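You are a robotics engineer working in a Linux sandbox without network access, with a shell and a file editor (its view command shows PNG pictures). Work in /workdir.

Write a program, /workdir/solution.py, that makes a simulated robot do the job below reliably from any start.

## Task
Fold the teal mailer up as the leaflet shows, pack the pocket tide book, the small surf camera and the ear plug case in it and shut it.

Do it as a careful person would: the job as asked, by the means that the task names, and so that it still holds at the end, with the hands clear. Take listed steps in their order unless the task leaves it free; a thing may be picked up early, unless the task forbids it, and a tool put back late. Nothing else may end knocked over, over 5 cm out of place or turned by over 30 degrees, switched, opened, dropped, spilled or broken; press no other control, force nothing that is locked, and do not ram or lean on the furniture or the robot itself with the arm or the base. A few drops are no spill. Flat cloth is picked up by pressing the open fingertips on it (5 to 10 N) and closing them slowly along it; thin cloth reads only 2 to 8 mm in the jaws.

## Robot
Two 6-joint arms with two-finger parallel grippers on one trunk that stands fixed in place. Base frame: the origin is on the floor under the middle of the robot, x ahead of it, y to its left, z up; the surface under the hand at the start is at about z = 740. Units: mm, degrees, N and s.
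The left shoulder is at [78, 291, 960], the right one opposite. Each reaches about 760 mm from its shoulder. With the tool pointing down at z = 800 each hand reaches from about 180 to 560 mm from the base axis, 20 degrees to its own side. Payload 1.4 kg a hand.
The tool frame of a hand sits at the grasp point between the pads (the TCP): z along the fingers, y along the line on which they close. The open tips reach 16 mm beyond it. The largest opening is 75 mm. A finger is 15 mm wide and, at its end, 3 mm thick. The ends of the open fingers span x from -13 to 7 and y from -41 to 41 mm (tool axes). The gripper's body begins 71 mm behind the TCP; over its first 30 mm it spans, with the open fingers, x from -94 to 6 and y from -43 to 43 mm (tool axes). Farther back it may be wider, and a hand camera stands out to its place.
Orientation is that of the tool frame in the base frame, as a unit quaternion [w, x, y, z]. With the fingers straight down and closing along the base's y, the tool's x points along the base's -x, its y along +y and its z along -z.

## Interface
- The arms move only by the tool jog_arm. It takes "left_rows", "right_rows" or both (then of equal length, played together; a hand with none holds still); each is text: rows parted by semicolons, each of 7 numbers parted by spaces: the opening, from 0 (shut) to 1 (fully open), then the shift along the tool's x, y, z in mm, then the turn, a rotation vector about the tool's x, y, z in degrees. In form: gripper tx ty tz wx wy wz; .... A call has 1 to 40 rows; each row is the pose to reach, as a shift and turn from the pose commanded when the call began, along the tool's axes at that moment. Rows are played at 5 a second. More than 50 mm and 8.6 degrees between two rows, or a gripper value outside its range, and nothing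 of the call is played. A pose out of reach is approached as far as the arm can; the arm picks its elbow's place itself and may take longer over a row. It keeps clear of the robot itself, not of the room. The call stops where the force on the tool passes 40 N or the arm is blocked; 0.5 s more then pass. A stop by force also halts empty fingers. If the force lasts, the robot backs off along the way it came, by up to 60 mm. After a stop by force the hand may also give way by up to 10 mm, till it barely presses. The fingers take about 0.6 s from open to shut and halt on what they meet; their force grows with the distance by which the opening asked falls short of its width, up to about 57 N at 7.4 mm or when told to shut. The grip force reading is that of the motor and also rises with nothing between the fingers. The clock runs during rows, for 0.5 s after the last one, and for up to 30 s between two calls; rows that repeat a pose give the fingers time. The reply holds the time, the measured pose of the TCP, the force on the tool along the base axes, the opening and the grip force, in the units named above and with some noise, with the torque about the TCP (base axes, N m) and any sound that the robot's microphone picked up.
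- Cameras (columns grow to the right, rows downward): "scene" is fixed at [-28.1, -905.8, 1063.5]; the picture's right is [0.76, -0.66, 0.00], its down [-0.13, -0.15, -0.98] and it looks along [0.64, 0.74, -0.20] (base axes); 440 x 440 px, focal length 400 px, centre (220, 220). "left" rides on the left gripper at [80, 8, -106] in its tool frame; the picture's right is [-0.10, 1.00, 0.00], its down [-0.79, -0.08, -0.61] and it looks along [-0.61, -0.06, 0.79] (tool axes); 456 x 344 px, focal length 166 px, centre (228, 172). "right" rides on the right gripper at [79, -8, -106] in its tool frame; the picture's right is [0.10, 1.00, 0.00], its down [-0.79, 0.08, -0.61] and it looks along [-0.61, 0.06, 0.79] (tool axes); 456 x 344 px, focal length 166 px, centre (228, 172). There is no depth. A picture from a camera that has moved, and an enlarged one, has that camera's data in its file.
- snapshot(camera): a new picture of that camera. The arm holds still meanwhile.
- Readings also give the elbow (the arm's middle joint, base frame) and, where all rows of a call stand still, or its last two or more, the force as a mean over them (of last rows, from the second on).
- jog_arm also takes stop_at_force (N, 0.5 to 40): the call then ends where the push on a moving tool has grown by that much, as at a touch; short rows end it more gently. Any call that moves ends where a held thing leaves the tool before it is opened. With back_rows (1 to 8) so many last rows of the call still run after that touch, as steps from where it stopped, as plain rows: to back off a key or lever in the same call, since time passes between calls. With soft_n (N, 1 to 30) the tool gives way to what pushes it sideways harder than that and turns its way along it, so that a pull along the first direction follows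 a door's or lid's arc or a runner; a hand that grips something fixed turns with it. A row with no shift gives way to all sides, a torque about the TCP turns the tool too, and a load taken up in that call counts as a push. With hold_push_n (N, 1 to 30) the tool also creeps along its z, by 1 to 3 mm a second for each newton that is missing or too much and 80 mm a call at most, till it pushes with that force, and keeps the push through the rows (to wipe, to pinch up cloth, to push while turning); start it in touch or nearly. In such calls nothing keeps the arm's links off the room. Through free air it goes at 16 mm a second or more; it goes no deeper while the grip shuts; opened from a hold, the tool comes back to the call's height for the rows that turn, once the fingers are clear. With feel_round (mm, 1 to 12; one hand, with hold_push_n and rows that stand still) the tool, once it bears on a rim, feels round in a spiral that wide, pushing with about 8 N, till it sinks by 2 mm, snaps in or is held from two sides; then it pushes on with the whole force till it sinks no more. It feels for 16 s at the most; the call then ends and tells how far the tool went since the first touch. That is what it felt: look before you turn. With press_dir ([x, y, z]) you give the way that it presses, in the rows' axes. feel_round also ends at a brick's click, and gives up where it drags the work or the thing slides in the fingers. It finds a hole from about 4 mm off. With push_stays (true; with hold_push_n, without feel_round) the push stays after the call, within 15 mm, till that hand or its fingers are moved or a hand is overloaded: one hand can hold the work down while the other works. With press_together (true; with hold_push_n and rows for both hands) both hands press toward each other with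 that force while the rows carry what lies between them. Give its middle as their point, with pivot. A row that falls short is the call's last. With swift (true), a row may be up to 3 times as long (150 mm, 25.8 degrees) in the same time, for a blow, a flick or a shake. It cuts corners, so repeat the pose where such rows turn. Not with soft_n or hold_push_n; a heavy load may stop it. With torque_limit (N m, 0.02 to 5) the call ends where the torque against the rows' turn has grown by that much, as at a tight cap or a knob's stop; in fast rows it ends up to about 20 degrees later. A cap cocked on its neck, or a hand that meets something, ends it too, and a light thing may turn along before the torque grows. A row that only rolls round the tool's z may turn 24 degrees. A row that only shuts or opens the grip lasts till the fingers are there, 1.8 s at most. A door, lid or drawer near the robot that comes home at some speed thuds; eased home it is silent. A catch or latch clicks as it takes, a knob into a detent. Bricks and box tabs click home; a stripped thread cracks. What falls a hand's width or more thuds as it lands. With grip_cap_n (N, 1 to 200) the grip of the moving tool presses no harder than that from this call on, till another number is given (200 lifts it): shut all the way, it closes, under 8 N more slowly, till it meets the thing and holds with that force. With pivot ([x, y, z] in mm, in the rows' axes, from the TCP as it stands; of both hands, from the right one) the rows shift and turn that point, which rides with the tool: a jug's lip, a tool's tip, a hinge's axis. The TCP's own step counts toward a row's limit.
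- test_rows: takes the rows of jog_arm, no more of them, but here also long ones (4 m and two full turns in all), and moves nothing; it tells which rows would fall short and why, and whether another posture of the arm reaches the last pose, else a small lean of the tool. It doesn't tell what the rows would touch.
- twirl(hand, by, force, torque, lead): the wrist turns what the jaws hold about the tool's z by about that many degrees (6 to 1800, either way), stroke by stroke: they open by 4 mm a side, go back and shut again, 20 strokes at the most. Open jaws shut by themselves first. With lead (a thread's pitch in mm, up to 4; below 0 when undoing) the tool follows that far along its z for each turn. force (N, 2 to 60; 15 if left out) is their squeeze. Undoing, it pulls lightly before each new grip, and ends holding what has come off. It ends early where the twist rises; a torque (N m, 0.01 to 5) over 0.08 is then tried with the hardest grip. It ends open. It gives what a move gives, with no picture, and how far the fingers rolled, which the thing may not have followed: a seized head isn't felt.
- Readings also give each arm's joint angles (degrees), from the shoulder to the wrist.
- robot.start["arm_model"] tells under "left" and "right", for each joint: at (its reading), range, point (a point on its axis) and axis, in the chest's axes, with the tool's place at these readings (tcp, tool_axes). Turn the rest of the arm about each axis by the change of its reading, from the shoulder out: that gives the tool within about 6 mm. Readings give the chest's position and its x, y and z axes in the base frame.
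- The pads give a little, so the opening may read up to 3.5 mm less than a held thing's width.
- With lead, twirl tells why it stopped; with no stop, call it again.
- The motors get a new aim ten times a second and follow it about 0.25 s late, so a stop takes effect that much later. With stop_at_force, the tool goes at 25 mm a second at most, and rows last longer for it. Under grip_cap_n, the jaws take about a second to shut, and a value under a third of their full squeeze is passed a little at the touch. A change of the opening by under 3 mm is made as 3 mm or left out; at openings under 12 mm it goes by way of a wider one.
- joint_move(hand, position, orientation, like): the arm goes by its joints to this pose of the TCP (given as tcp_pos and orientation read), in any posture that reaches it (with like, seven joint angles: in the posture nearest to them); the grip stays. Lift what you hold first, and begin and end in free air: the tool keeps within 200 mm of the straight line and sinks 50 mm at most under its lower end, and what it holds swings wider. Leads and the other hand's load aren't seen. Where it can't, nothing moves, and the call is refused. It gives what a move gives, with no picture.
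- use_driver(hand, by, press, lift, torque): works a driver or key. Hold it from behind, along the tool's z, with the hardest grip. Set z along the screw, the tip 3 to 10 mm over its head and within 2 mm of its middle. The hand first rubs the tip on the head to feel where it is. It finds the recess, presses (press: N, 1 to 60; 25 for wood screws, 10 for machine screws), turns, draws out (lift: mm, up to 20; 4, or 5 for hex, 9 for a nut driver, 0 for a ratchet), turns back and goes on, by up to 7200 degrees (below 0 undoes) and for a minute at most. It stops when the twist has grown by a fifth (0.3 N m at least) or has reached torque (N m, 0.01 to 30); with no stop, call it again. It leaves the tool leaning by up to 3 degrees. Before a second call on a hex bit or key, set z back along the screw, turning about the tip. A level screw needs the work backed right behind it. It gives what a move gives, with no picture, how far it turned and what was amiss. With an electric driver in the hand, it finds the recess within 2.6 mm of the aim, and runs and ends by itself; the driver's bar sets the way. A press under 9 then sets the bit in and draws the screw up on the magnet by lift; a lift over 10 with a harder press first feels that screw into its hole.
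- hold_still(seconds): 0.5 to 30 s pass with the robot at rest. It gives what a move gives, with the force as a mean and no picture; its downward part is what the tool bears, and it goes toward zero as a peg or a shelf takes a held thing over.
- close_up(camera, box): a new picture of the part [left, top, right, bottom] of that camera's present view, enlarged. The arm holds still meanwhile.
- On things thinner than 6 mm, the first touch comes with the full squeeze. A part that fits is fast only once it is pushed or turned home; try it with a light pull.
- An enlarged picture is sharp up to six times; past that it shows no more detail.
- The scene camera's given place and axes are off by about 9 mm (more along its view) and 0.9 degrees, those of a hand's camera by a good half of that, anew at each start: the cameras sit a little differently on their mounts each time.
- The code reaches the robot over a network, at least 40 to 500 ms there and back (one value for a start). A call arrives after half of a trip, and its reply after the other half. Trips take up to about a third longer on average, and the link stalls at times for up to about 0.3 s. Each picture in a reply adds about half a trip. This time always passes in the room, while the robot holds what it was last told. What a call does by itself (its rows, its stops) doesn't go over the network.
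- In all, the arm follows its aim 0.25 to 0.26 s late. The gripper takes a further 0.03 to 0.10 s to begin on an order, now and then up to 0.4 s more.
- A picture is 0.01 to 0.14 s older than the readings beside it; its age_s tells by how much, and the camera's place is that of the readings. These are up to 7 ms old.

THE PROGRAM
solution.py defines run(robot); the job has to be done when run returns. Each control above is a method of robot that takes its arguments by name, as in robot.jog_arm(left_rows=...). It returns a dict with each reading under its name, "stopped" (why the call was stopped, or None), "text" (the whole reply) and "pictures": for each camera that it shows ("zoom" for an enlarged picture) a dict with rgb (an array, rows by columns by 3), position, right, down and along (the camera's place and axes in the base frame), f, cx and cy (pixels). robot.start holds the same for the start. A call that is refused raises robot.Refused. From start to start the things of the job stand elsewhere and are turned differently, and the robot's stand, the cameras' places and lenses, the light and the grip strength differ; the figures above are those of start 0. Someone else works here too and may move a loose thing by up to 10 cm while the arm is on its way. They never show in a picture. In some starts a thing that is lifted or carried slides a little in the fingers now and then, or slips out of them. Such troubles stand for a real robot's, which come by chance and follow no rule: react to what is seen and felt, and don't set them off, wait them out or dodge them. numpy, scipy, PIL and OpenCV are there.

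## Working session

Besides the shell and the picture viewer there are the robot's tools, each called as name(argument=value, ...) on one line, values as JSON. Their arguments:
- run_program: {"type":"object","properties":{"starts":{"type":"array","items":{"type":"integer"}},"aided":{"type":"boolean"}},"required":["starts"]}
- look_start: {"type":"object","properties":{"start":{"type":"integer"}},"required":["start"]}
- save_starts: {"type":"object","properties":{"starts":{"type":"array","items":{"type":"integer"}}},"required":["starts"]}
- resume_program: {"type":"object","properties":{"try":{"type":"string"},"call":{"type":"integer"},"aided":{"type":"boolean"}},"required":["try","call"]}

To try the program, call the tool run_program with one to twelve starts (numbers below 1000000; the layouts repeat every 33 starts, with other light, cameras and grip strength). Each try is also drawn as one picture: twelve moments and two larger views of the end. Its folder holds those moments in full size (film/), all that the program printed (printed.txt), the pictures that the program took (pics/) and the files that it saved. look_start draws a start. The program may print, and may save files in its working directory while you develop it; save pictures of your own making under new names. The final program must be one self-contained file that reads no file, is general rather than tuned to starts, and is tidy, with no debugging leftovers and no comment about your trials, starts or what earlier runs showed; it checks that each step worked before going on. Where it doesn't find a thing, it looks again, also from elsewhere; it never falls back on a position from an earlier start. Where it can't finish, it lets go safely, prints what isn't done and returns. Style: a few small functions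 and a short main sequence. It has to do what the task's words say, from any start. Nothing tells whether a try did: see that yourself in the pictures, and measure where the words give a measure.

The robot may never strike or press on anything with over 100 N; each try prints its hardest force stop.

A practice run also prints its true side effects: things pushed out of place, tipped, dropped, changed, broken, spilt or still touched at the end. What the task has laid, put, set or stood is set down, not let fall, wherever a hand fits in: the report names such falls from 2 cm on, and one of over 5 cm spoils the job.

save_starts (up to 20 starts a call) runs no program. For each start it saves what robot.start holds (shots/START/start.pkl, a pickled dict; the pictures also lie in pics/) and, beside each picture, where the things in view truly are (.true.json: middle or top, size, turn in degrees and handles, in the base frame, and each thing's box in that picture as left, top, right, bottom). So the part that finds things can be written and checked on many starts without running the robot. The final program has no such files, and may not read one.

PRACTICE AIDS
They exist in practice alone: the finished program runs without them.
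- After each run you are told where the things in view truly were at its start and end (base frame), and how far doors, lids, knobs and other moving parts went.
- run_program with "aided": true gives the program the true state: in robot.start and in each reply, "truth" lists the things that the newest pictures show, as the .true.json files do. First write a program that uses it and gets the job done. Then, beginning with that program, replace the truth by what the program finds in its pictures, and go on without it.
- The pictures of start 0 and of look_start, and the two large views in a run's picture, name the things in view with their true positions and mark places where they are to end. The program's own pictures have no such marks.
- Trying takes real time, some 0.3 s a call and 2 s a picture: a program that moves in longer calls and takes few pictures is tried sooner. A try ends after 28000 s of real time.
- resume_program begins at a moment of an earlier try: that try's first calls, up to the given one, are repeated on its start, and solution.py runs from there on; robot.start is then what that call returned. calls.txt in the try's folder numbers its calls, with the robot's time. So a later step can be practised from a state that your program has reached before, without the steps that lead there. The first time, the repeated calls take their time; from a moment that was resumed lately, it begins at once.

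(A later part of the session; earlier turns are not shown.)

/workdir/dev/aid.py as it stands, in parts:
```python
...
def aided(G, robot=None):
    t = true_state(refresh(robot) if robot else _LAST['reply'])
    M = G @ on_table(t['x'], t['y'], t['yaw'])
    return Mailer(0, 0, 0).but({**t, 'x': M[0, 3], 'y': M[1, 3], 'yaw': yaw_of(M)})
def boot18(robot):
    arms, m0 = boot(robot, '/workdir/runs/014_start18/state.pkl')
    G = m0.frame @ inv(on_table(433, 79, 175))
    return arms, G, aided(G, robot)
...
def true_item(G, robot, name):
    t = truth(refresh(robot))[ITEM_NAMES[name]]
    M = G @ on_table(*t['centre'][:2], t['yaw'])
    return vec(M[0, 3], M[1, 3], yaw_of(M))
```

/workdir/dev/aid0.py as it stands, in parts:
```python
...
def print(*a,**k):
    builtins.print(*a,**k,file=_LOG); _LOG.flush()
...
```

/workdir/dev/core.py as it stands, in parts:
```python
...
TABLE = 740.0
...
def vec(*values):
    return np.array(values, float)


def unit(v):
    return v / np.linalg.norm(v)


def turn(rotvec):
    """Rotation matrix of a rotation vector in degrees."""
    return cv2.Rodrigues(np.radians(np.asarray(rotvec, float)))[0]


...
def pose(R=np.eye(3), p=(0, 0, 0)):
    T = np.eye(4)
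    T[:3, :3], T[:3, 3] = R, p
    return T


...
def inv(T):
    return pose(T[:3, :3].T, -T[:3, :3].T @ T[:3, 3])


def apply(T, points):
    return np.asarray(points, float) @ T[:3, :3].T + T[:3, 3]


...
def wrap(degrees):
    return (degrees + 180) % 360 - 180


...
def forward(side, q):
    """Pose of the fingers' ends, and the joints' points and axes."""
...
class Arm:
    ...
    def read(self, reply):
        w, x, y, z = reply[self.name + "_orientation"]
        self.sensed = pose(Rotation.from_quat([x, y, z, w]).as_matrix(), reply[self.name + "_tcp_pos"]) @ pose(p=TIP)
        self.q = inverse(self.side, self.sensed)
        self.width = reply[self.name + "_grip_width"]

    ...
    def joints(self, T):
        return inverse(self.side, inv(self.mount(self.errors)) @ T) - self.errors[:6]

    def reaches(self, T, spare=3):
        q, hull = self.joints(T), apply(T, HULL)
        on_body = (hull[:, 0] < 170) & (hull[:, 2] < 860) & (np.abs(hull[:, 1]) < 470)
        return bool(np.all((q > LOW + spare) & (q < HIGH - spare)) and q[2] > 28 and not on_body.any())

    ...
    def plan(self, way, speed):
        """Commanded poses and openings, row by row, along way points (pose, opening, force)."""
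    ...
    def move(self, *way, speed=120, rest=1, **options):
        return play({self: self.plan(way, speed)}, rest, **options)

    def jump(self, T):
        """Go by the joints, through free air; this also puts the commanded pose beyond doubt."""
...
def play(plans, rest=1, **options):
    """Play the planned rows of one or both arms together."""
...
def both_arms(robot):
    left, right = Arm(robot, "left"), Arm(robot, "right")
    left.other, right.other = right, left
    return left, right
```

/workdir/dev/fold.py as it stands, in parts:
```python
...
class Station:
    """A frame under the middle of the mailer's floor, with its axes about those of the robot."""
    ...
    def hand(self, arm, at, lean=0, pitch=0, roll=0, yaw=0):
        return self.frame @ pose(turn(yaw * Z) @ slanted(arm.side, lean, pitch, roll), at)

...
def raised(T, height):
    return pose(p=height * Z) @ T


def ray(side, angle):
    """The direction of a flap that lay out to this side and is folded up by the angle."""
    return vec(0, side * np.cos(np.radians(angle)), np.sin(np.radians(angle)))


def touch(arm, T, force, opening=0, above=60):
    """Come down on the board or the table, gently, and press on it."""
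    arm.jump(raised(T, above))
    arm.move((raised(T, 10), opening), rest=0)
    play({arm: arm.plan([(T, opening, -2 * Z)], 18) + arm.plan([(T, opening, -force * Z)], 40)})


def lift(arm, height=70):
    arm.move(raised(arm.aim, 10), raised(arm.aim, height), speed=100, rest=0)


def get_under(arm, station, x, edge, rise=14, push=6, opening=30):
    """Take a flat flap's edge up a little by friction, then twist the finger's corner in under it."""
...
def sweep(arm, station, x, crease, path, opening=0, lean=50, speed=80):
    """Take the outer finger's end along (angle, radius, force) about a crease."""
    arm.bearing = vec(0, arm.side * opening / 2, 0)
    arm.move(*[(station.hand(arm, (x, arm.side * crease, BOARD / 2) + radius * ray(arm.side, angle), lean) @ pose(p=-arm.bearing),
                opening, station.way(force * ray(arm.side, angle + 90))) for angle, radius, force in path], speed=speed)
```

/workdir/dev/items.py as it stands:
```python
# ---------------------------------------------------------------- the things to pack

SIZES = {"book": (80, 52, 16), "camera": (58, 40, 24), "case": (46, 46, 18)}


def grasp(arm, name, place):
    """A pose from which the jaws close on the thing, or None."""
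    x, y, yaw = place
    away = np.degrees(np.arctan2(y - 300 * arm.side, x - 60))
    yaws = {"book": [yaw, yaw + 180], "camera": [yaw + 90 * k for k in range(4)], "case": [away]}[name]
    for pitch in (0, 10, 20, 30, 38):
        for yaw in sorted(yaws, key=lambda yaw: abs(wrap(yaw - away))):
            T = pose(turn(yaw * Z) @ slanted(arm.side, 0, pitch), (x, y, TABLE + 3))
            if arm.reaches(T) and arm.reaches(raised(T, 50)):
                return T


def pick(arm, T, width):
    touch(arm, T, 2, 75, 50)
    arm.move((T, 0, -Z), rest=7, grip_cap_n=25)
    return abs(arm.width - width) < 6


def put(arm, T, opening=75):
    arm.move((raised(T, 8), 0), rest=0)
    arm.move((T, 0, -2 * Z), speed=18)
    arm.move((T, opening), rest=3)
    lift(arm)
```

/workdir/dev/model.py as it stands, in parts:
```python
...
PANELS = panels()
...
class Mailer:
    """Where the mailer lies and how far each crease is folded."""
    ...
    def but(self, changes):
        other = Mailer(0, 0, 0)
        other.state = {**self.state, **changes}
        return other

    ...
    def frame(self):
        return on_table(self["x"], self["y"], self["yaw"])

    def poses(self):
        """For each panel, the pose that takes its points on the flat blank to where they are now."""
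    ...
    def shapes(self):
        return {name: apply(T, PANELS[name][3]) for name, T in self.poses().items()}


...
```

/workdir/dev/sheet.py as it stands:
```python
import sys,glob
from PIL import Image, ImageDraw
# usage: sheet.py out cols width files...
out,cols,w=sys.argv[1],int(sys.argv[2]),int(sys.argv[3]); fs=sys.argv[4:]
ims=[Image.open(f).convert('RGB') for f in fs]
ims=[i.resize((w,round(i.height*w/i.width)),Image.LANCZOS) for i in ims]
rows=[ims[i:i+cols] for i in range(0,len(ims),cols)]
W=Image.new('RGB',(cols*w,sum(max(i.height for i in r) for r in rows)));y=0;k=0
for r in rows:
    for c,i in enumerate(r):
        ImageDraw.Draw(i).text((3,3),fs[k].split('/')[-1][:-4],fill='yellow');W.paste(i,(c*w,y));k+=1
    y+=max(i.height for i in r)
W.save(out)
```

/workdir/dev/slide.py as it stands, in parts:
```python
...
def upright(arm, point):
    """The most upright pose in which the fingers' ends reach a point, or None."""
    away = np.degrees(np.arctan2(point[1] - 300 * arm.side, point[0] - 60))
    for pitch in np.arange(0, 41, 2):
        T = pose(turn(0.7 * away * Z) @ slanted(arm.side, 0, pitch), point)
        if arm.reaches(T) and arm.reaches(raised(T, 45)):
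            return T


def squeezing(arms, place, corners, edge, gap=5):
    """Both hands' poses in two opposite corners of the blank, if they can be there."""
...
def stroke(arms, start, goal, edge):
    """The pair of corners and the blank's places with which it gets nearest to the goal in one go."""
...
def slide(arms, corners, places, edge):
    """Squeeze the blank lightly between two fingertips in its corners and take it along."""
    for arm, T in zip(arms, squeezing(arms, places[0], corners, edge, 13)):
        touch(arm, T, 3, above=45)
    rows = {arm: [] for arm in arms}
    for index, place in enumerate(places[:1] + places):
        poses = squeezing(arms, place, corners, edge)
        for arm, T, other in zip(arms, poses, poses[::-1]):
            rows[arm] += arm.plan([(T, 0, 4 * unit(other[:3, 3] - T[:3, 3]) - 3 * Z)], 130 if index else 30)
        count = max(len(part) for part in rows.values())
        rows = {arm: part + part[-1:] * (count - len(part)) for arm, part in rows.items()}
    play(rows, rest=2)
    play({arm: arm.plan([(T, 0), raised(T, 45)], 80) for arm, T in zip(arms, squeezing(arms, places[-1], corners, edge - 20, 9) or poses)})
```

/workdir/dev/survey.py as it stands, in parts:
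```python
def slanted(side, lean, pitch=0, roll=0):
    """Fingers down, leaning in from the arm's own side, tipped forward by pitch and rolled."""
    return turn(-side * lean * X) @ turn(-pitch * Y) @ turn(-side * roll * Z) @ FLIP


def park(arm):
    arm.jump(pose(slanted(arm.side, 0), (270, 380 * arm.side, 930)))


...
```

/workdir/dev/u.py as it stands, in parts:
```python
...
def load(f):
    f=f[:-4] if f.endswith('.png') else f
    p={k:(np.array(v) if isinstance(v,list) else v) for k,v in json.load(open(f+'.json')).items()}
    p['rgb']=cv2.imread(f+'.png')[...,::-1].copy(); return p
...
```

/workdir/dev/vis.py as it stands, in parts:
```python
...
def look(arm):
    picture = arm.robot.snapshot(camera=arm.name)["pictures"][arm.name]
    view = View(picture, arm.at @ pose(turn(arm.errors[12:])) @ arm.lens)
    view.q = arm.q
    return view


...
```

```bash
cd /workdir; ls runs; ls v | tail -30; ls start0/pics; cat shots/18/pics/*scene*.true.json | python3 -c "
import json,sys
d=json.load(sys.stdin)
t=d['things'] if isinstance(d,dict) else d
for x in t: print(x)
" | cut -c1-330
```

```text
003_start0
004_start14
005_start22
006_start22
007_start22
008_start12
009_start18
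010_start18
011_start18
012_start22
013_start14
013_start15
014_start18
015_start18
015_start22
016_start18
017_start18
018_start18
019_start18
020_start18
021_start18
022_start18
023_start18
024_start18
025_start18
026_start18
027_start18
028_start18
029_start18
030_start18
031_start18
032_start18
033_start18
034_start18
a.png
b.png
z14.png
z15.png
000_left.json
000_left.png
000_right.json
000_right.png
000_scene.json
000_scene.png
{'name': 'teal mailer', 'centre': [433.0, 79.0, 741.0], 'size': [181.0, 108.0, 3.0], 'yaw': 175.0, 'tilt': 0, 'foot_top_z': [740.0, 743.0], 'box': [139, 237, 212, 259]}
{'name': 'pocket tide book', 'centre': [633.0, 312.0, 748.0], 'size': [80.0, 52.0, 16.0], 'yaw': 135.0, 'tilt': 0, 'foot_top_z': [740.0, 756.0], 'box': [50, 291, 94, 326]}
{'name': 'teal mailer inside', 'top': [432.0, 75.0, 743.0], 'size': [137.0, 81.0], 'yaw': 175.0}
{'name': 'small surf camera', 'centre': [420.0, -291.0, 752.0], 'size': [58.0, 40.0, 24.0], 'yaw': 172.0, 'tilt': 0, 'foot_top_z': [740.0, 764.0], 'box': [177, 188, 194, 197]}
{'name': 'ear plug case', 'centre': [297.0, 305.0, 749.0], 'size': [46.0, 46.0, 18.0], 'yaw': -176.0, 'tilt': 0, 'foot_top_z': [740.0, 758.0], 'box': [226, 288, 248, 308]}
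{'name': 'teal mailer right back ear', 'centre': [315.0, 4.0, 741.0], 'handles': [[297.0, 10.0, 741.0]], 'moves': 'turns', 'axis': [0.08, 1.0, 0.0], 'pivot': [338.0, 0.0, 741.0], 'now': 0.0, 'shut_open': [90.0, 0.0], 'box': [211, 227, 229, 237]}
{'name': 'teal mailer right lid wing', 'centre': [316.0, -82.0, 741.0], 'handles': [[293.0, -90.0, 741.0]], 'moves': 'turns', 'axis': [0.08, 1.0, 0.0], 'pivot': [339.0, -82.0, 741.0], 'now': 0.0, 'shut_open': [90.0, 0.0], 'box': [210, 213, 228, 227]}
{'name': 'teal mailer right wall top', 'centre': [276.0, 92.0, 741.0], 'moves': 'turns', 'axis': [0.08, 1.0, 0.0], 'pivot': [279.0, 92.0, 741.0], 'now': -0.0, 'shut_open': [90.0, 0.0], 'box': [235, 238, 238, 259]}
{'name': 'teal mailer right inner wall', 'centre': [242.0, 95.0, 741.0], 'handles': [[219.0, 97.0, 741.0]], 'moves': 'turns', 'axis': [0.08, 1.0, 0.0], 'pivot': [273.0, 92.0, 741.0], 'now': -0.0, 'shut_open': [90.0, 0.0], 'box': [237, 238, 263, 259]}
{'name': 'teal mailer right outer wall', 'centre': [311.0, 89.0, 741.0], 'moves': 'turns', 'axis': [0.08, 1.0, 0.0], 'pivot': [342.0, 86.0, 741.0], 'now': -0.0, 'shut_open': [90.0, 0.0], 'box': [210, 237, 236, 260]}
{'name': 'teal mailer right front ear', 'centre': [329.0, 172.0, 741.0], 'handles': [[311.0, 170.0, 741.0]], 'moves': 'turns', 'axis': [0.08, 1.0, 0.0], 'pivot': [353.0, 172.0, 741.0], 'now': -0.0, 'shut_open': [90.0, 0.0], 'box': [208, 259, 229, 273]}
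{'name': 'teal mailer back wall', 'centre': [426.0, -7.0, 741.0], 'moves': 'turns', 'axis': [-1.0, 0.08, 0.0], 'pivot': [428.0, 25.0, 741.0], 'now': -0.0, 'shut_open': [90.0, 0.0], 'box': [149, 227, 212, 237]}
{'name': 'teal mailer lid', 'centre': [418.0, -90.0, 741.0], 'moves': 'turns', 'axis': [-1.0, 0.08, 0.0], 'pivot': [423.0, -38.0, 741.0], 'now': -0.0, 'shut_open': [90.0, 0.0], 'box': [156, 212, 212, 227]}
{'name': 'teal mailer front wall', 'centre': [440.0, 164.0, 741.0], 'moves': 'turns', 'axis': [1.0, -0.08, 0.0], 'pivot': [437.0, 133.0, 741.0], 'now': 0.0, 'shut_open': [90.0, 0.0], 'box': [133, 258, 209, 274]}
{'name': 'teal mailer tuck flap', 'centre': [412.0, -170.0, 741.0], 'handles': [[410.0, -190.0, 741.0]], 'moves': 'turns', 'axis': [-1.0, 0.08, 0.0], 'pivot': [414.0, -142.0, 741.0], 'now': -0.0, 'shut_open': [90.0, 0.0], 'box': [164, 205, 210, 212]}
{'name': 'teal mailer left lid wing', 'centre': [521.0, -99.0, 741.0], 'handles': [[543.0, -111.0, 741.0]], 'moves': 'turns', 'axis': [-0.08, -1.0, 0.0], 'pivot': [498.0, -95.0, 741.0], 'now': 0.0, 'shut_open': [90.0, 0.0], 'box': [141, 213, 161, 227]}
```

View /workdir/start0/pics/000_right.png

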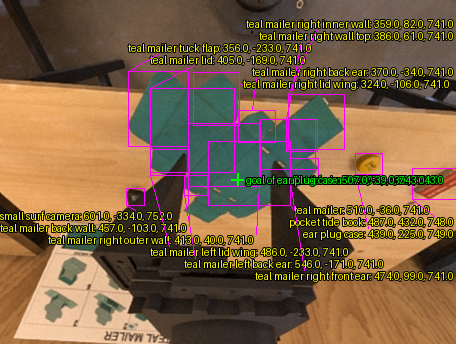

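```bash
cd /workdir; ls runs/034_start18 runs/034_start18/film runs/032_start18/*; cat runs/034_start18/log.txt | cut -c1-260 | tail -50; cat runs/034_start18/calls.txt | head -5
```

```text
runs/032_start18/calls.txt
runs/032_start18/film.png
runs/032_start18/log.txt
runs/032_start18/printed.txt
runs/032_start18/solution.py

runs/032_start18/film:
00_0s.png
01_2s.png
02_7s.png
03_12s.png
04_20s.png
05_27s.png
06_37s.png
07_44s.png
08_54s.png
09_59s.png
10_65s.png
11_66s.png

runs/032_start18/pics:
002_scene.json
002_scene.png
031_left.json
031_left.png
032_right.json
032_right.png

runs/034_start18:
calls.txt
film
film.png
log.txt
pics
printed.txt
solution.py

runs/034_start18/film:
00_0s.png
01_4s.png
02_17s.png
03_22s.png
04_34s.png
05_43s.png
06_57s.png
07_63s.png
08_78s.png
09_84s.png
10_95s.png
11_100s.png
t15 l[318.6 647.3 759.2] e[-1.4  2.3 -1.8] F[-3. -5.  1.] w44 M(433 79 175 t0) 
t16 l[317.4 645.9 750. ] e[-2.6  0.9 -1. ] F[1. 0. 2.] w44 M(433 79 175 t0) 
t17 l[316.  644.5 744.7] e[-4.  -0.5  1.7] F[1. 0. 6.] w44 M(433 79 175 t0) 
t18 l[315.6 632.5 746.6] e[ -4.4 -12.5   3.6] F[ 2. -3.  5.] w74 M(433 79 175 t0) 
t20 l[320.3 645.  813.1] e[ 0.3 -0.   0.1] F[-3. -3. -1.] w75 M(433 79 175 t0) 
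t22 l[275.  380.2 928.4] e[ 5.   0.2 -1.6] F[ 3.  2. -0.] w75 M(433 79 175 t0) 
t23 r[ 437.4 -285.5  795.3] e[-3.5 -0.8  2.3] F[ 2.  0. -1.] w75 M(433 79 175 t0) 
t24 r[ 438.5 -285.5  751.3] e[-2.4 -0.8 -1.7] F[ 1. -1.  2.] w75 M(433 79 175 t0) 
t26 r[ 438.6 -285.4  740.7] e[-2.3 -0.6 -2.3] F[-0.  0.  5.] w75 M(433 79 175 t0) 
t28 r[ 439.  -285.4  740.8] e[-1.9 -0.7 -2.2] F[ 1. -0.  0.] w36 M(433 79 175 t0) 
camera True
t31 r[ 318.8 -338.6  761.8] e[-1.2  1.4  0.8] F[ 2. -0. -1.] w1 M(433 79 175 t0) 
t32 r[ 316.8 -340.5  750.1] e[-3.2 -0.5 -0.9] F[0. 1. 1.] w1 M(433 79 175 t0) 
t33 r[ 317.6 -340.2  740.4] e[-2.4 -0.2 -2.6] F[0. 1. 4.] w1 M(433 79 175 t0) 
t34 r[ 318.  -315.3  745. ] e[-2.  24.7  2. ] F[1. 6. 7.] w74 M(433 79 175 t0) 
t36 r[ 321.  -339.4  813.9] e[1.  0.6 0.9] F[ 1.  2. -3.] w75 M(433 79 175 t0) 
t37 r[ 271.6 -377.7  926.7] e[ 1.6  2.3 -3.3] F[-0.  1. -2.] w75 M(433 79 175 t0) 
(((136, -56), (1, -1)), ((-136, 56), (-1, 1))) [414.4  96.   42.8]
t39 l[306.8 162.2 791.3] e[ 2.8 -2.6  5.3] F[1. 1. 2.] w75 M(433 79 175 t0) 
t40 l[300.4 165.4 750.1] e[-3.6  0.6 -0.9] F[ 1. -1.  0.] w59 M(433 79 175 t0) 
t42 l[301.3 165.8 745.1] e[-2.7  1.   4.1] F[-1. -0. 10.] w22 M(433 79 175 t0) 
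t43 r[583.8   8.2 783.6] e[-7.7  2.1 -2.4] F[2. 2. 0.] w75 M(433 78 175 t0) 
t47 r[588.4  13.3 747.1] e[-3.1  7.2 -3.9] F[-2. -0.  1.] w16 M(433 78 175 t0) 
t49 r[588.   11.3 743.8] e[-3.6  5.2  2.8] F[-2. -0.  7.] w0 M(433 78 175 t0) 
t57 l[507.4 162.7 744.4] e[-51.9  15.7   3.4] F[3. 2. 6.] w0 r[303.8  53.5 745.4] e[34.2  8.5  4.4] F[-1. -4.  4.] w0 M(404 60 103 t0) 
t59 l[565.2 147.  783.9] e[ 0.2  0.2 -2.1] F[ 2. -0. -2.] w0 r[265.3  44.  785.9] e[ 1.4 -1.1 -0.1] F[ 1. -0. -1.] w0 M(402 59 101 t0) 
t61 l[273.9 382.4 928.5] e[ 3.9  2.4 -1.5] F[4. 1. 0.] w0 M(402 59 101 t0) 
t62 r[ 274.3 -383.6  929.6] e[ 4.3 -3.6 -0.4] F[ 3. -0.  2.] w0 M(402 59 101 t0) 
(((136, 56), (1, 1)), ((-136, -56), (-1, -1))) [370.  110.   23.2]
t64 l[322.8 196.3 791.5] e[ 4.1 -0.1  5.5] F[-1.  1.  2.] w0 M(402 59 101 t0) 
t65 l[315.7 198.2 750. ] e[-3.1  1.8 -1. ] F[0. 1. 2.] w0 M(402 59 101 t0) 
t67 l[315.2 198.8 742. ] e[-3.5  2.4  1. ] F[-2.  1.  8.] w0 M(402 59 101 t0) 
t69 r[510.8 -66.1 786.4] e[-4.6  0.5  0.4] F[4. 2. 1.] w0 M(402 59 101 t0) 
t70 r[510.8 -65.8 746.7] e[-4.6  0.8 -4.3] F[-3. -1.  1.] w0 M(402 59 101 t0) 
t72 r[511.6 -65.9 741.6] e[-3.9  0.7  0.6] F[2. 1. 6.] w0 M(402 59 101 t0) 
t78 l[465.8 234.  742. ] e[-9.8 12.5  1. ] F[-2.  5.  5.] w0 r[268.5  -5.  742.1] e[ 4.1 -3.4  1.1] F[-4. -6.  3.] w0 M(360 107 26 t0) 
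t80 l[478.4 225.2 785.5] e[ 2.8  3.6 -0.5] F[-4.  2. -1.] w0 r[264.6  -1.3 785.2] e[ 0.2  0.2 -0.8] F[ 0. -1. -1.] w0 M(359 109 24 t7) Rw1
t82 l[273.8 382.9 928.1] e[ 3.8  2.9 -1.9] F[ 3. -0.  1.] w0 M(359 109 24 t7) Rw1
t83 r[ 274.6 -382.9  928.7] e[ 4.6 -2.9 -1.3] F[ 4. -0.  1.] w0 M(372 102 28 t0) Rw1
(((136, 56), (1, 1)), ((-136, -56), (-1, -1))) [370.  110.   24.8]
t85 l[481.6 241.2 790.4] e[-1.7  1.3  4.4] F[-8.  1. -0.] w0 M(372 102 28 t0) Rw1
t86 l[482.  240.6 750.5] e[-1.4  0.6 -0.5] F[1. 0. 2.] w0 M(372 102 28 t0) Rw1
t88 l[480.7 240.8 741.2] e[-2.6  0.8  0.2] F[-3. -0.  6.] w0 M(372 102 28 t0) Rw1
t90 r[287.9 -25.5 789.1] e[-1.6 -0.4  3.1] F[-2. -4.  0.] w0 M(372 102 28 t0) Rw1
t91 r[286.8 -25.8 750.4] e[-2.6 -0.7 -0.6] F[-1. -2.  2.] w0 M(372 102 28 t0) Rw1
t92 r[286.8 -26.4 741.1] e[-2.6 -1.4  0.1] F[-0.  1.  7.] w0 M(372 102 28 t0) Rw1
t95 l[477.  231.7 741.9] e[4.6 7.1 0.9] F[-1.  6.  5.] w0 r[271.7  -4.8 741.8] e[ 4.1 -0.3  0.8] F[-3. -3.  2.] w0 M(367 109 24 t0) Rw1
t97 l[477.  233.6 785.3] e[ 2.7  3.8 -0.7] F[-0.  0. -2.] w0 r[268.8 -10.  786.9] e[ 3.1 -0.2  0.9] F[-0.  0. -1.] w0 M(364 107 24 t0) Rbe1 Rw1
t98 l[274.  382.7 929.6] e[ 4.   2.7 -0.4] F[ 1. -1.  0.] w0 M(364 107 24 t0) Rw1
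t100 r[ 274.7 -383.4  929.5] e[ 4.7 -3.4 -0.5] F[ 2. -0.  1.] w0 M(364 107 24 t0) Rw1 Rbe1
1 1.5 s joint_move
2 1.6 s snapshot
3 2.5 s joint_move
4 4.1 s joint_move
5 4.2 s snapshot
```

```bash
cd /workdir/dev
cat > off.py <<'E'
"""offline helpers: fake arms, clearance of hand vs mailer, drawing"""
import sys
src=''.join(open('/workdir/dev/'+f).read() for f in ('core.py','model.py','vis.py','survey.py','fold.py','slide.py','items.py'))
exec(src)
np.set_printoptions(precision=1, suppress=True, linewidth=200)
def note(*a): pass
def watch(*a): pass
class FakeRobot:
    start={s+k:v for s,y in (('left',150),('right',-150)) for k,v in (('_orientation',[0,0,1,0]),('_tcp_pos',[300,y,950]),('_grip_width',75))}
def fake(): return both_arms(FakeRobot())
def hand_parts(opening):
    parts=[]
    prof=[(0,-5,2.5),(30,-32,8),(45,-46,14),(60,-68,20),(78,-92,26)]
    for s in (1,-1):
        for (z0,x0,t0),(z1,x1,t1) in zip(prof,prof[1:]):
            parts.append(np.array([(x,s*(opening/2+y),-z) for z,xx,t in ((z0,x0,t0),(z1,x1,t1)) for x in (4.5,xx) for y in (0,min(t,max(43-opening/2,5+t/3)))]))
    parts.append(np.array([(x,y,-z) for z in (80,190) for x in (4,-96) for y in (-43,43)],float))
    parts.append(np.array([(x,y,-z) for z in (105,150) for x in (4,100) for y in (-25,25)],float))
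    return parts
def cloud(opening):
    out=[];lab=[]
    for i,p in enumerate(hand_parts(opening)):
        n=9 if i<8 else 15
        g=np.linspace(0,1,n); a,b,c=[v.ravel()[:,None] for v in np.meshgrid(g,g,g,indexing='ij')]
        keep=((a%1==0)|(b%1==0)|(c%1==0)).ravel()
        P=p.reshape(2,2,2,3); q=0
        for u in (0,1):
            for v in (0,1):
                for w in (0,1): q=q+P[u,v,w]*(a if u else 1-a)*(b if v else 1-b)*(c if w else 1-c)
        out.append(q[keep])
    return np.concatenate(out)
def dist_poly(P,shape):
    s=shape[:,:2]; e=np.roll(s,-1,0)-s; d=P[:,None,:2]-s
    cr=e[:,0]*d[...,1]-e[:,1]*d[...,0]; ins=np.all(cr>=0,1)|np.all(cr<=0,1)
    t=np.clip((d*e).sum(-1)/(e*e).sum(-1),0,1); dd=np.linalg.norm(d-t[...,None]*e,axis=-1).min(1)
    return np.hypot(np.where(ins,0,dd),P[:,2]-1.4)-1.4
def sname(n): return n[:2] if isinstance(n,str) else ('R' if n[1]>0 else 'L')+''.join(w[0] for w in n[0].split())
def clear(T,opening,m,lim=12,skip=8):
    C=cloud(opening); C=C[C[:,2]<-skip]; P=apply(T,C); out=[]
    for name,A in m.poses().items():
        d=dist_poly(apply(inv(A),P),PANELS[name][3]); i=d.argmin()
        if d[i]<lim: out.append('%s%.0f@%.0f'%(sname(name),d[i],-C[i,2]))
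    z=P[:,2].min()-TABLE
    if z<lim: out.append('table%.0f'%z)
    return ' '.join(out)
def draw(path,scenes,scale=0.9):
    rows=[]
    for m,hands in scenes:
        c=m.frame[:3,3]+(0,0,80); ims=[]
        for ax in (np.array([[0,-1,0],[-1,0,0]]),np.array([[0,-1,0],[0,0,-1]]),np.array([[1,0,0],[0,0,-1]])):
            im=np.full((400,500,3),255,np.uint8); f=lambda p:np.round(((p-c)@ax.T)*scale+(250,230 if ax[1,2] else 200)).astype(np.int32)
            for s in m.shapes().values(): cv2.polylines(im,[f(s)],True,(140,140,0),1,cv2.LINE_AA)
            for T,o in hands:
                for p in hand_parts(o): cv2.polylines(im,[cv2.convexHull(f(apply(T,p)))],True,(0,0,200),1,cv2.LINE_AA)
            ims.append(im)
        rows.append(np.hstack(ims))
    cv2.imwrite(path,np.vstack(rows))
E
python3 - <<'E'
import re
s=open('/workdir/dev/slide.py').read()
s=s.replace("for pitch in np.arange(0, 41, 2):","for pitch in sorted(range(-20, 41, 2), key=abs):")
s=s.replace("""    play({arm: arm.plan([(T, 0), raised(T, 45)], 80) for arm, T in zip(arms, squeezing(arms, places[-1], corners, edge - 20, 9) or poses)})
""","""    away = [pose(p=11 * unit((arm.at - arm.other.at)[:3, 3] * (1, 1, 0)) + 2 * Z) @ arm.at for arm in arms]
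    play({arm: arm.plan([T], 40) + arm.plan([raised(T, 45)], 100) for arm, T in zip(arms, away)})
""")
open('/workdir/dev/slide.py','w').write(s)
E
cat > t4.py <<'E'
from off import *
import time
arms=fake(); L,R=arms
for start,goal,edge in (((433,79,175),(370,110,0),205),((364,107,24),(370,110,0),205),((510,-36,-60),(480,30,0),335),((300,100,90),(370,110,0),170),((300,100,-90),(370,110,0),170)):
    start=vec(*start)
    for k in range(5):
        t=time.time(); c,p=stroke(arms,start,vec(*goal),edge)
        if c is None: print('none'); break
        print(start,'->',p[-1],c,round(time.time()-t,1)); start=p[-1]
        if np.linalg.norm(start-goal)<3: break
E
python3 t4.py
```

```text
[433.  79. 175.] -> [370.  110.   42.6] (((136, -56), (1, -1)), ((-136, 56), (-1, 1))) 0.2
[370.  110.   42.6] -> [370. 110.  -0.] (((136, 56), (1, 1)), ((-136, -56), (-1, -1))) 0.1
[364. 107.  24.] -> [370. 110.   0.] (((136, 56), (1, 1)), ((-136, -56), (-1, -1))) 0.1
[510. -36. -60.] -> [480.  30.  -0.] (((-78, 218), (-1, 0.4)), ((136, -56), (1, -1))) 0.2
[300. 100.  90.] -> [370. 110.   0.] (((136, 56), (1, 1)), ((-136, -56), (-1, -1))) 0.1
[300. 100. -90.] -> [370. 110.  -0.] (((-136, 56), (-1, 1)), ((136, -56), (1, -1))) 0.3
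```

```bash
cd /workdir/dev; cat > t5.py <<'E'
from off import *
L,R=fake()
for x0,y0 in ((370,110),(430,70),(485,30)):
    m=Mailer(x0,y0,0).but({'back':87,('back ear',1):-15,('back ear',-1):-15}); S=Station(m)
    print(x0,y0)
    for at,lean,pitch in (((-60,0,4),-12,30),((-60,-5,4),-8,20),((-60,-10,4),0,20),((-60,0,64),-12,30),((-100,-15,270),-12,30),((-100,100,290),0,30),((-100,-15,250),0,10),((-50,-15,4),0,0),((-50,-15,250),0,0)):
        T=S.hand(L,at,lean,pitch); P=forward(1,L.joints(T))[1]
        print(at,lean,pitch,L.reaches(T),L.joints(T),clear(T,0,m), 'wrist',P[3]-m.frame[:3,3],P[4]-m.frame[:3,3])
m=Mailer(370,110,0).but({'back':87,'front':100}); S=Station(m)
sc=[(m,[(S.hand(L,(-60,0,4),-12,30),0),(S.hand(R,vec(45,-54,1.4)+48*ray(-1,150),50)@pose(p=(0,15,0)),30)])]
draw('../v/a.png',sc)
E
python3 t5.py
```

```text
370 110
(-60, 0, 4) -12 30 False [ 48.9  26.3 131.3   9.6 119.7  42.2] fl8@11 table10 wrist [-122.1  -25.2  253.1] [-111.3  -37.6  180.9]
(-60, -5, 4) -8 20 False [ 43.8  27.8 125.3  17.3 109.3  40.7] fl10@11 wrist [-88.  -22.5 262.2] [-79.1 -31.  189.2]
(-60, -10, 4) 0 20 False [ 40.9  24.5 131.    9.2 102.9  39.1] fl10@11 wrist [-94.    2.9 262.4] [-79.1 -10.  191. ]
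(-60, 0, 64) -12 30 True [ 48.9  15.7 127.7  23.7 119.7  42.2]  wrist [-122.1  -25.2  313.1] [-111.3  -37.6  240.9]
(-100, -15, 270) -12 30 True [ 56.8   2.1  93.4  76.3 121.1  51.3]  wrist [-157.1  -43.7  520.2] [-151.3  -52.6  446.9]
(-100, 100, 290) 0 30 True [ 29.6 -24.8 110.7  67.4 104.3  26.2]  wrist [-180.2  116.4  537. ] [-151.3  100.   470.9]
(-100, -15, 250) 0 10 True [42.5  5.  92.4 75.2 96.7 42.1]  wrist [-93.4  -8.6 510.9] [-86.4 -15.  437.5]
(-50, -15, 4) 0 0 True [ 33.8  37.6 108.2  34.2  90.   33.8]  wrist [ -4.  -15.  260.3] [ -4.  -15.  186.3]
(-50, -15, 250) 0 0 False [33.8 22.2 72.1 85.8 90.  33.8]  wrist [ -4.  -15.  506.3] [ -4.  -15.  432.3]
430 70
(-60, 0, 4) -12 30 True [ 46.   36.4 112.8  16.3 119.   39. ] fl8@11 table10 wrist [-124.1  -24.3  252.6] [-111.3  -37.6  180.9]
(-60, -5, 4) -8 20 True [ 41.9  38.9 105.3  25.6 109.   38.8] fl10@11 wrist [-88.9 -22.3 262.1] [-79.1 -31.  189.2]
(-60, -10, 4) 0 20 True [ 39.5  35.5 111.5  17.4 102.6  37.8] fl10@11 wrist [-94.6   2.7 262.3] [-79.1 -10.  191. ]
(-60, 0, 64) -12 30 True [ 46.   28.1 109.5  28.  119.   39. ]  wrist [-124.1  -24.3  312.6] [-111.3  -37.6  240.9]
(-100, -15, 270) -12 30 True [ 52.3  16.6  76.5  76.  120.4  46.1]  wrist [-159.9  -41.5  519.6] [-151.3  -52.6  446.9]
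(-100, 100, 290) 0 30 True [ 30.7  -9.6 100.4  62.9 104.8  27.2]  wrist [-179.6  116.8  537.2] [-151.3  100.   470.9]
(-100, -15, 250) 0 10 True [40.8 21.5 71.9 79.  96.5 40.4]  wrist [-93.8  -8.6 510.9] [-86.4 -15.  437.5]
(-50, -15, 4) 0 0 True [33.8 50.3 84.  45.7 90.  33.8]  wrist [ -4.  -15.  260.3] [ -4.  -15.  186.3]
(-50, -15, 250) 0 0 False [ 33.8  46.1  33.4 100.4  90.   33.8]  wrist [ -4.  -15.  506.3] [ -4.  -15.  432.3]
485 30
(-60, 0, 4) -12 30 True [ 44.4  47.4  91.8  25.5 118.6  37.3] fl8@11 table10 wrist [-125.2  -24.   252.3] [-111.3  -37.6  180.9]
(-60, -5, 4) -8 20 True [ 41.   51.1  82.1  36.3 108.9  37.9] fl10@11 wrist [-89.3 -22.2 262. ] [-79.1 -31.  189.2]
(-60, -10, 4) 0 20 True [ 39.   47.1  89.7  27.4 102.4  37.3] fl10@11 wrist [-94.8   2.7 262.2] [-79.1 -10.  191. ]
(-60, 0, 64) -12 30 True [ 44.4  40.6  88.5  35.6 118.6  37.3]  wrist [-125.2  -24.   312.3] [-111.3  -37.6  240.9]
(-100, -15, 270) -12 30 True [ 49.7  34.2  50.9  82.5 119.9  43.1]  wrist [-161.6  -40.5  519.2] [-151.3  -52.6  446.9]
(-100, 100, 290) 0 30 True [ 31.8   5.1  86.3  62.6 105.3  28.3]  wrist [-179.   117.2  537.3] [-151.3  100.   470.9]
(-100, -15, 250) 0 10 False [40.1 43.1 37.8 91.4 96.4 39.7]  wrist [-93.9  -8.6 510.9] [-86.4 -15.  437.5]
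(-50, -15, 4) 0 0 True [34.1 67.4 50.4 62.2 90.  34.1]  wrist [ -4.  -15.  260.3] [ -4.  -15.  186.3]
(-50, -15, 250) 0 0 False [nan nan nan nan nan nan]  wrist [nan nan nan] [nan nan nan]
```

View /workdir/v/a.png

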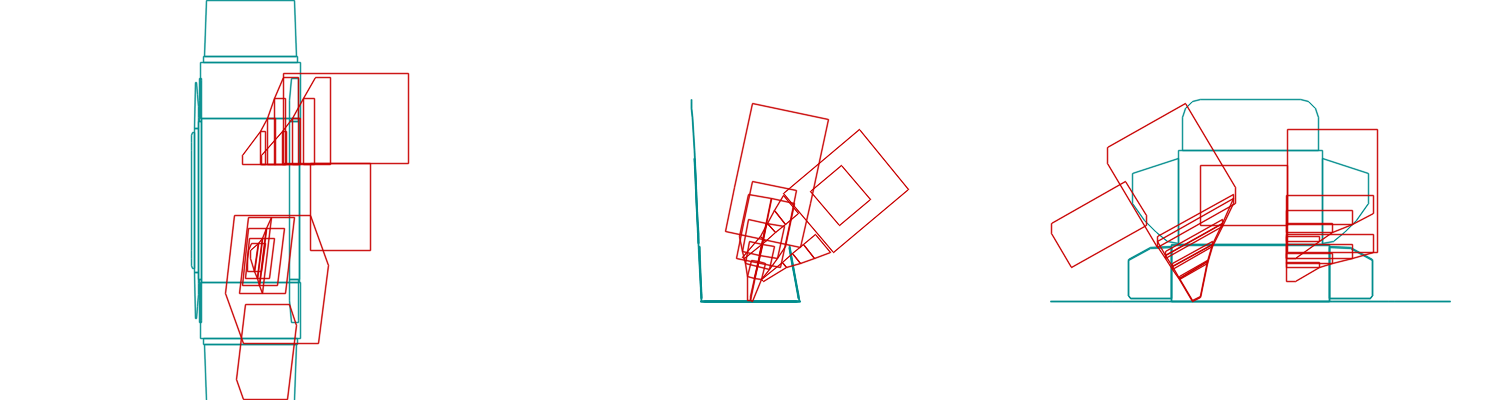

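```bash
cd /workdir/dev; cat > items.py <<'E'
# ---------------------------------------------------------------- the things to pack

SIZES = {"book": (80, 52, 16), "camera": (58, 40, 24), "case": (46, 46, 18)}


def grasp(arm, name, place):
    """A pose from which the jaws close on the thing, or None."""
    x, y, yaw = place
    away = np.degrees(np.arctan2(y - 300 * arm.side, x - 60))
    yaws = {"book": [yaw, yaw + 180], "camera": [yaw + 90 * k for k in range(4)], "case": [away]}[name]
    for pitch in (0, 10, 20, 30, 38):
        for yaw in sorted(yaws, key=lambda yaw: abs(wrap(yaw - away))):
            T = pose(turn(yaw * Z) @ slanted(arm.side, 0, pitch), (x, y, TABLE + 5))
            if arm.reaches(T) and arm.reaches(raised(T, 50)):
                return T


def pick(arm, T, width):
    arm.jump(raised(T, 50))
    arm.move((raised(T, 45), 75), (raised(T, 35), 75), speed=30, rest=0)
    arm.move(T, (T, 0), speed=40, rest=4)
    return abs(arm.width - width) < 6


def put(arm, T, opening=75):
    arm.move((raised(T, 8), 0), rest=0)
    arm.move((T, 0), speed=18)
    arm.move((T, opening), rest=3)
    lift(arm)


E
cat > e19.py <<'E'
def back_wall(arms, m):
    L, R = arms; S = Station(m)
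    touch(R, S.hand(R, (0, -25, 4), 55), 18)
    get_under(L, S, 0, 279)
    sweep(L, S, 0, 54, [(a, 205, 1.5) for a in range(10, 51, 5)], 30)
    sweep(L, S, 0, 54, [(35, 207, 0), (20, 210, 0), (12, 250, 0)], 30)
    sweep(L, S, 0, 54, [(12, 250, 0), (12, 250, 0), (10, 200, 0)])
    for path in ([(a, 200, 1.5) for a in range(20, 81, 10)], [(80, 150, 2), (80, 100, 3), (85, 55, 4)],
                 [(a, 52, 5) for a in range(95, 140, 10)], [(a, 50, 5) for a in (145, 155, 165)], ):
        sweep(L, S, 0, 54, path)
    watch(L.robot.hold_still(seconds=10), [L])
    sweep(L, S, 0, 54, [(a, 52, 0) for a in (150, 120, 90, 60)] + [(45, 150, 0)])
    lift(R); park(L); park(R)

def front_wall(arms, m):
    L, R = arms; S = Station(m)
    L.jump(S.hand(L, (-110, 170, 255), 0, 25))
    L.move(S.hand(L, (-110, -10, 255), 0, 25), S.hand(L, (-90, -10, 120), 0, 20), S.hand(L, (-40, 5, 64), -3, 20), speed=160)
    touch(L, S.hand(L, (-40, 11, 4), -3, 20), 19)
    get_under(R, S, 25, 117, 9, 8)
    sweep(R, S, 25, 54, [(a, 52, 4.5) for a in range(20, 91, 10)], 30)
    sweep(R, S, 25, 54, [(a, 48, 5) for a in range(100, 140, 10)], 30, 62)
    sweep(R, S, 25, 54, [(a, 48, 5) for a in (145, 155, 165)], 30, 62)
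    watch(R.robot.hold_still(seconds=10), [R])
    sweep(R, S, 25, 54, [(a, 50, 0) for a in (150, 120, 90, 60)], 30, 62)
    lift(L)

def run(robot):
    arms, G, m = boot18(robot); L, R = arms
    for a in arms: park(a)
    edge = 205
    for name, arm, y in (('case', L, 645), ('camera', R, -340)):
        for attempt in range(3):
            T = grasp(arm, name, true_item(G, robot, name))
            if pick(arm, T, SIZES[name][1]): break
            lift(arm); park(arm)
        goal = pose(slanted(arm.side, 0, np.degrees(np.arccos(-T[2, 2]))), (320, y, TABLE + 5))
        arm.move((raised(T, 18), 0), (raised(goal, 18), 0))
        put(arm, goal); park(arm); arm.move((arm.aim, 0), rest=0)
    for k in range(5):
        m = aided(G, robot); start = vec(m['x'], m['y'], m['yaw']); goal = vec(370, 110, 0)
        if np.linalg.norm(start[:2] - goal[:2]) < 20 and abs(wrap(start[2])) < 6: break
        corners, places = stroke(arms, start, goal, edge)
        note(corners, places[-1])
        slide(arms, corners, places, edge)
        for a in arms: park(a)
    note('back'); back_wall(arms, aided(G, robot))
    note('front'); front_wall(arms, aided(G, robot))
    look(L); look(R)
E
./mk.sh core.py model.py vis.py survey.py aid.py fold.py slide.py items.py e19.py
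```

```text
(no output)
```

resume_program(try="014_start18", call=1, aided=true)

```text
start 18: the program crashed; ended at 69 s after 41 calls; force stops 0; side effects: lost mailer back is still touched; lost mailer flap is still touched; picture: runs/035_start18/film.png
truly, at the start (base frame, mm): teal mailer middle [433.0, 79.0, 741.0], turned 175.0 degrees; pocket tide book middle [633.0, 312.0, 748.0], turned 135.0 degrees; teal mailer inside top [432.0, 75.0, 743.0], turned 175.0 degrees; small surf camera middle [420.0, -291.0, 752.0], turned 172.0 degrees; ear plug case middle [297.0, 305.0, 749.0], turned -176.0 degrees; teal mailer right back ear middle [315.0, 4.0, 741.0], turned to 0.0 degrees (shut 90.0, open 0.0); teal mailer right lid wing middle [316.0, -82.0, 741.0], turned to 0.0 degrees (shut 90.0, open 0.0); teal mailer right wall top middle [276.0, 92.0, 741.0], turned to -0.0 degrees (shut 90.0, open 0.0); teal mailer right inner wall middle [242.0, 95.0, 741.0], turned to -0.0 degrees (shut 90.0, open 0.0); teal mailer right outer wall middle [311.0, 89.0, 741.0], turned to -0.0 degrees (shut 90.0, open 0.0); teal mailer right front ear middle [329.0, 172.0, 741.0], turned to -0.0 degrees (shut 90.0, open 0.0); teal mailer back wall middle [426.0, -7.0, 741.0], turned to -0.0 degrees (shut 90.0, open 0.0); teal mailer lid middle [418.0, -90.0, 741.0], turned to -0.0 degrees (shut 90.0, open 0.0); teal mailer front wall middle [440.0, 164.0, 741.0], turned to 0.0 degrees (shut 90.0, open 0.0); teal mailer tuck flap middle [412.0, -170.0, 741.0], turned to -0.0 degrees (shut 90.0, open 0.0); teal mailer left lid wing middle [521.0, -99.0, 741.0], turned to 0.0 degrees (shut 90.0, open 0.0)
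truly, at the end (base frame, mm): teal mailer middle [338.0, 93.0, 742.0], turned 128.0 degrees; pocket tide book middle [633.0, 312.0, 748.0], turned 135.0 degrees; teal mailer inside top [335.0, 90.0, 743.0], turned 128.0 degrees; small surf camera middle [299.0, -339.0, 752.0], turned 179.0 degrees; ear plug case middle [320.0, 633.0, 749.0], turned -178.0 degrees; teal mailer back wall middle [271.0, 40.0, 741.0], turned to 0.0 degrees (shut 90.0, open 0.0); teal mailer front wall middle [406.0, 145.0, 742.0], turned to -0.0 degrees (shut 90.0, open 0.0); teal mailer right back ear middle [204.0, 128.0, 742.0], turned to 0.1 degrees (shut 90.0, open 0.0); teal mailer lid middle [205.0, -12.0, 742.0], turned to 0.1 degrees (shut 90.0, open 0.0); teal mailer left front ear middle [473.0, 57.0, 742.0], turned to 0.3 degrees (shut 90.0, open 0.0); teal mailer right lid wing middle [142.0, 69.0, 742.0], turned to 0.0 degrees (shut 90.0, open 0.0); teal mailer right outer wall middle [263.0, 189.0, 742.0], turned to -0.0 degrees (shut 90.0, open 0.0); teal mailer right front ear middle [336.0, 232.0, 742.0], turned to 0.1 degrees (shut 90.0, open 0.0); teal mailer left back ear middle [341.0, -47.0, 742.0], turned to 0.6 degrees (shut 90.0, open 0.0); teal mailer right wall top middle [241.0, 216.0, 742.0], turned to 0.0 degrees (shut 90.0, open 0.0); teal mailer left lid wing middle [268.0, -93.0, 742.0], turned to 0.3 degrees (shut 90.0, open 0.0)
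truly, parts that move: teal mailer right back ear turns from 90 (shut) to 0 (open) degrees: 0 at the start, 0 to 0.1 on the way, 0.1 at the end; teal mailer right lid wing turns from 90 (shut) to 0 (open) degrees: 0 at the start, 0 to 0 on the way, 0 at the end; teal mailer right wall top turns from 90 (shut) to 0 (open) degrees: -0 at the start, -0 to 0.1 on the way, 0 at the end; teal mailer right inner wall turns from 90 (shut) to 0 (open) degrees: -0 at the start, -0 to -0 on the way, -0 at the end; teal mailer right outer wall turns from 90 (shut) to 0 (open) degrees: -0 at the start, -0 to -0 on the way, -0 at the end; teal mailer right front ear turns from 90 (shut) to 0 (open) degrees: -0 at the start, -0 to 0.1 on the way, 0.1 at the end; teal mailer back wall turns from 90 (shut) to 0 (open) degrees: -0 at the start, -0 to -0 on the way, 0 at the end; teal mailer lid turns from 90 (shut) to 0 (open) degrees: -0 at the start, -0 to 0.1 on the way, 0.1 at the end
Traceback (most recent call last):
  File "solution.py", line 778, in run
    slide(arms, corners, places, edge)
    ~~~~~^^^^^^^^^^^^^^^^^^^^^^^^^^^^^
  File "solution.py", line 700, in slide
    play({arm: arm.plan([T], 40) + arm.plan([raised(T, 45)], 100) for arm, T in zip(arms, away)})
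    ~~~~^^^^^^^^^^^^^^^^^^^^^^^^^^^^^^^^^^^^^^^^^^^^^^^^^^^^^^^^^^^^^^^^^^^^^^^^^^^^^^^^^^^^^^^^^
  File "solution.py", line 211, in play
    raise Trouble(f"a move was stopped: {reply['stopped'] or 'out of reach'}") from watch(reply, list(plans))
<run_path>.Trouble: a move was stopped: out of reach
```

```bash
cd /workdir/runs; d=$(ls | tail -1); echo $d; grep -v "^t.* w75 M(433 79" $d/log.txt | cut -c1-200 | awk 'NR<16 || /^\(/ || /back/{f=/back/||f; print; next} f{print}' | tail -60
```

```text
035_start18
t10 l[303.2 309.8 743. ] e[-4.9  0.6 -2. ] F[-0. -0.  1.] w44 M(433 79 175 t0) 
t14 l[318.2 647.6 761.8] e[-1.8  2.6 -1.2] F[-3. -3.  1.] w44 M(433 79 175 t0) 
t15 l[316.3 645.7 752. ] e[-3.7  0.7 -1. ] F[0. 1. 2.] w44 M(433 79 175 t0) 
t16 l[316.2 645.4 745.8] e[-3.8  0.4  0.8] F[1. 1. 3.] w44 M(433 79 175 t0) 
t22 l[272.4 381.7 928.6] e[ 2.4  1.7 -1.4] F[ 2. -0. -0.] w0 M(433 79 175 t0) 
t28 r[ 437.6 -285.3  741.5] e[-3.3 -0.5 -3.5] F[1. 1. 1.] w0 M(433 79 175 t0) 
t30 r[ 441.  -285.7  814.7] e[ 0.1 -1.  -0.3] F[-3. -0. -1.] w0 M(433 79 175 t0) 
t31 r[ 275.2 -381.1  928.8] e[ 5.2 -1.1 -1.2] F[1. 0. 0.] w0 M(433 79 175 t0) 
t33 r[ 515.2 -294.5  804.3] e[-3.8 -0.1  9.3] F[0. 0. 2.] w0 M(433 79 175 t0) 
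t37 r[ 516.7 -294.8  742.5] e[-2.4 -0.4 -2.5] F[ 2. -1.  2.] w39 M(433 79 175 t0) 
t40 r[ 318.9 -339.5  762.9] e[-1.1  0.5 -0.1] F[ 0.  1. -2.] w39 M(433 79 175 t0) 
t41 r[ 317.4 -339.8  750.6] e[-2.6  0.2 -2.4] F[ 0. -0.  1.] w39 M(433 79 175 t0) 
t42 r[ 315.6 -340.   742.2] e[-4.4  0.  -2.8] F[-0.  1. -0.] w39 M(433 79 175 t0) 
t48 r[ 270.1 -379.5  927. ] e[ 0.1  0.5 -3. ] F[ 0. -0. -1.] w0 M(433 79 175 t0) 
(((136, -56), (1, -1)), ((-136, 56), (-1, 1))) [370.  110.   42.8]
```

```bash
cd /workdir/runs/035_start18; tail -9 log.txt | cut -c1-330; tail -12 calls.txt; ls film; python3 ../../dev/sheet.py ../../v/a.png 2 700 film/1[01]*.png
```

```text
(((136, -56), (1, -1)), ((-136, 56), (-1, 1))) [370.  110.   42.8]
t50 l[307.7 162.4 790.9] e[ 3.7 -2.4  4.9] F[ 0. -0.  2.] w0 M(433 79 175 t0) 
t51 l[300.1 165.9 749. ] e[-4.   1.1 -2. ] F[-0.  1.  2.] w0 M(433 79 175 t0) 
t53 l[300.2 165.2 742.2] e[-3.8  0.4  1.2] F[-1.  1.  8.] w0 M(433 79 175 t0) 
t54 r[584.4   8.2 782.9] e[-7.1  2.1 -3.1] F[1. 1. 1.] w0 M(433 79 175 t0) 
t56 r[590.9  10.3 749. ] e[-0.6  4.2 -2. ] F[-1.  1.  1.] w0 M(433 79 175 t0) 
t57 r[588.    8.2 744.1] e[-3.6  2.1  3.1] F[5. 3. 7.] w0 M(433 79 175 t0) 
t68 l[460.2 177.3 743.5] e[-54.7  16.2   2.5] F[-6.  4.  5.] w0 r[263.1  65.6 746.1] e[38.   6.7  5.1] F[ 0. -4.  4.] w0 M(339 92 128 t0) Lbe1
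t69 l[461.3 177.2 743.8] e[0. 0. 0.] F[0. 2. 3.] w0 r[262.2  66.1 745.9] e[0. 0. 0.] F[ 0. -5.  5.] w0 M(338 93 128 t0) Lbe1 |right hand out of reach, approached as far as the arm can: row 1 (row 1: the arm would meet the other arm; short by 17.0 mm and 2.0 degrees)
31 46.7 s joint_move
32 48.0 s jog_arm
33 48.1 s snapshot
34 49.7 s joint_move
35 50.8 s jog_arm
36 52.6 s jog_arm
37 54.5 s joint_move
38 55.5 s jog_arm
39 57.4 s jog_arm
40 66.2 s jog_arm
41 68.0 s jog_arm
42 68.9 s jog_arm
00_0s.png
01_2s.png
02_10s.png
03_16s.png
04_22s.png
05_28s.png
06_31s.png
07_43s.png
08_48s.png
09_48s.png
10_66s.png
11_69s.png
```

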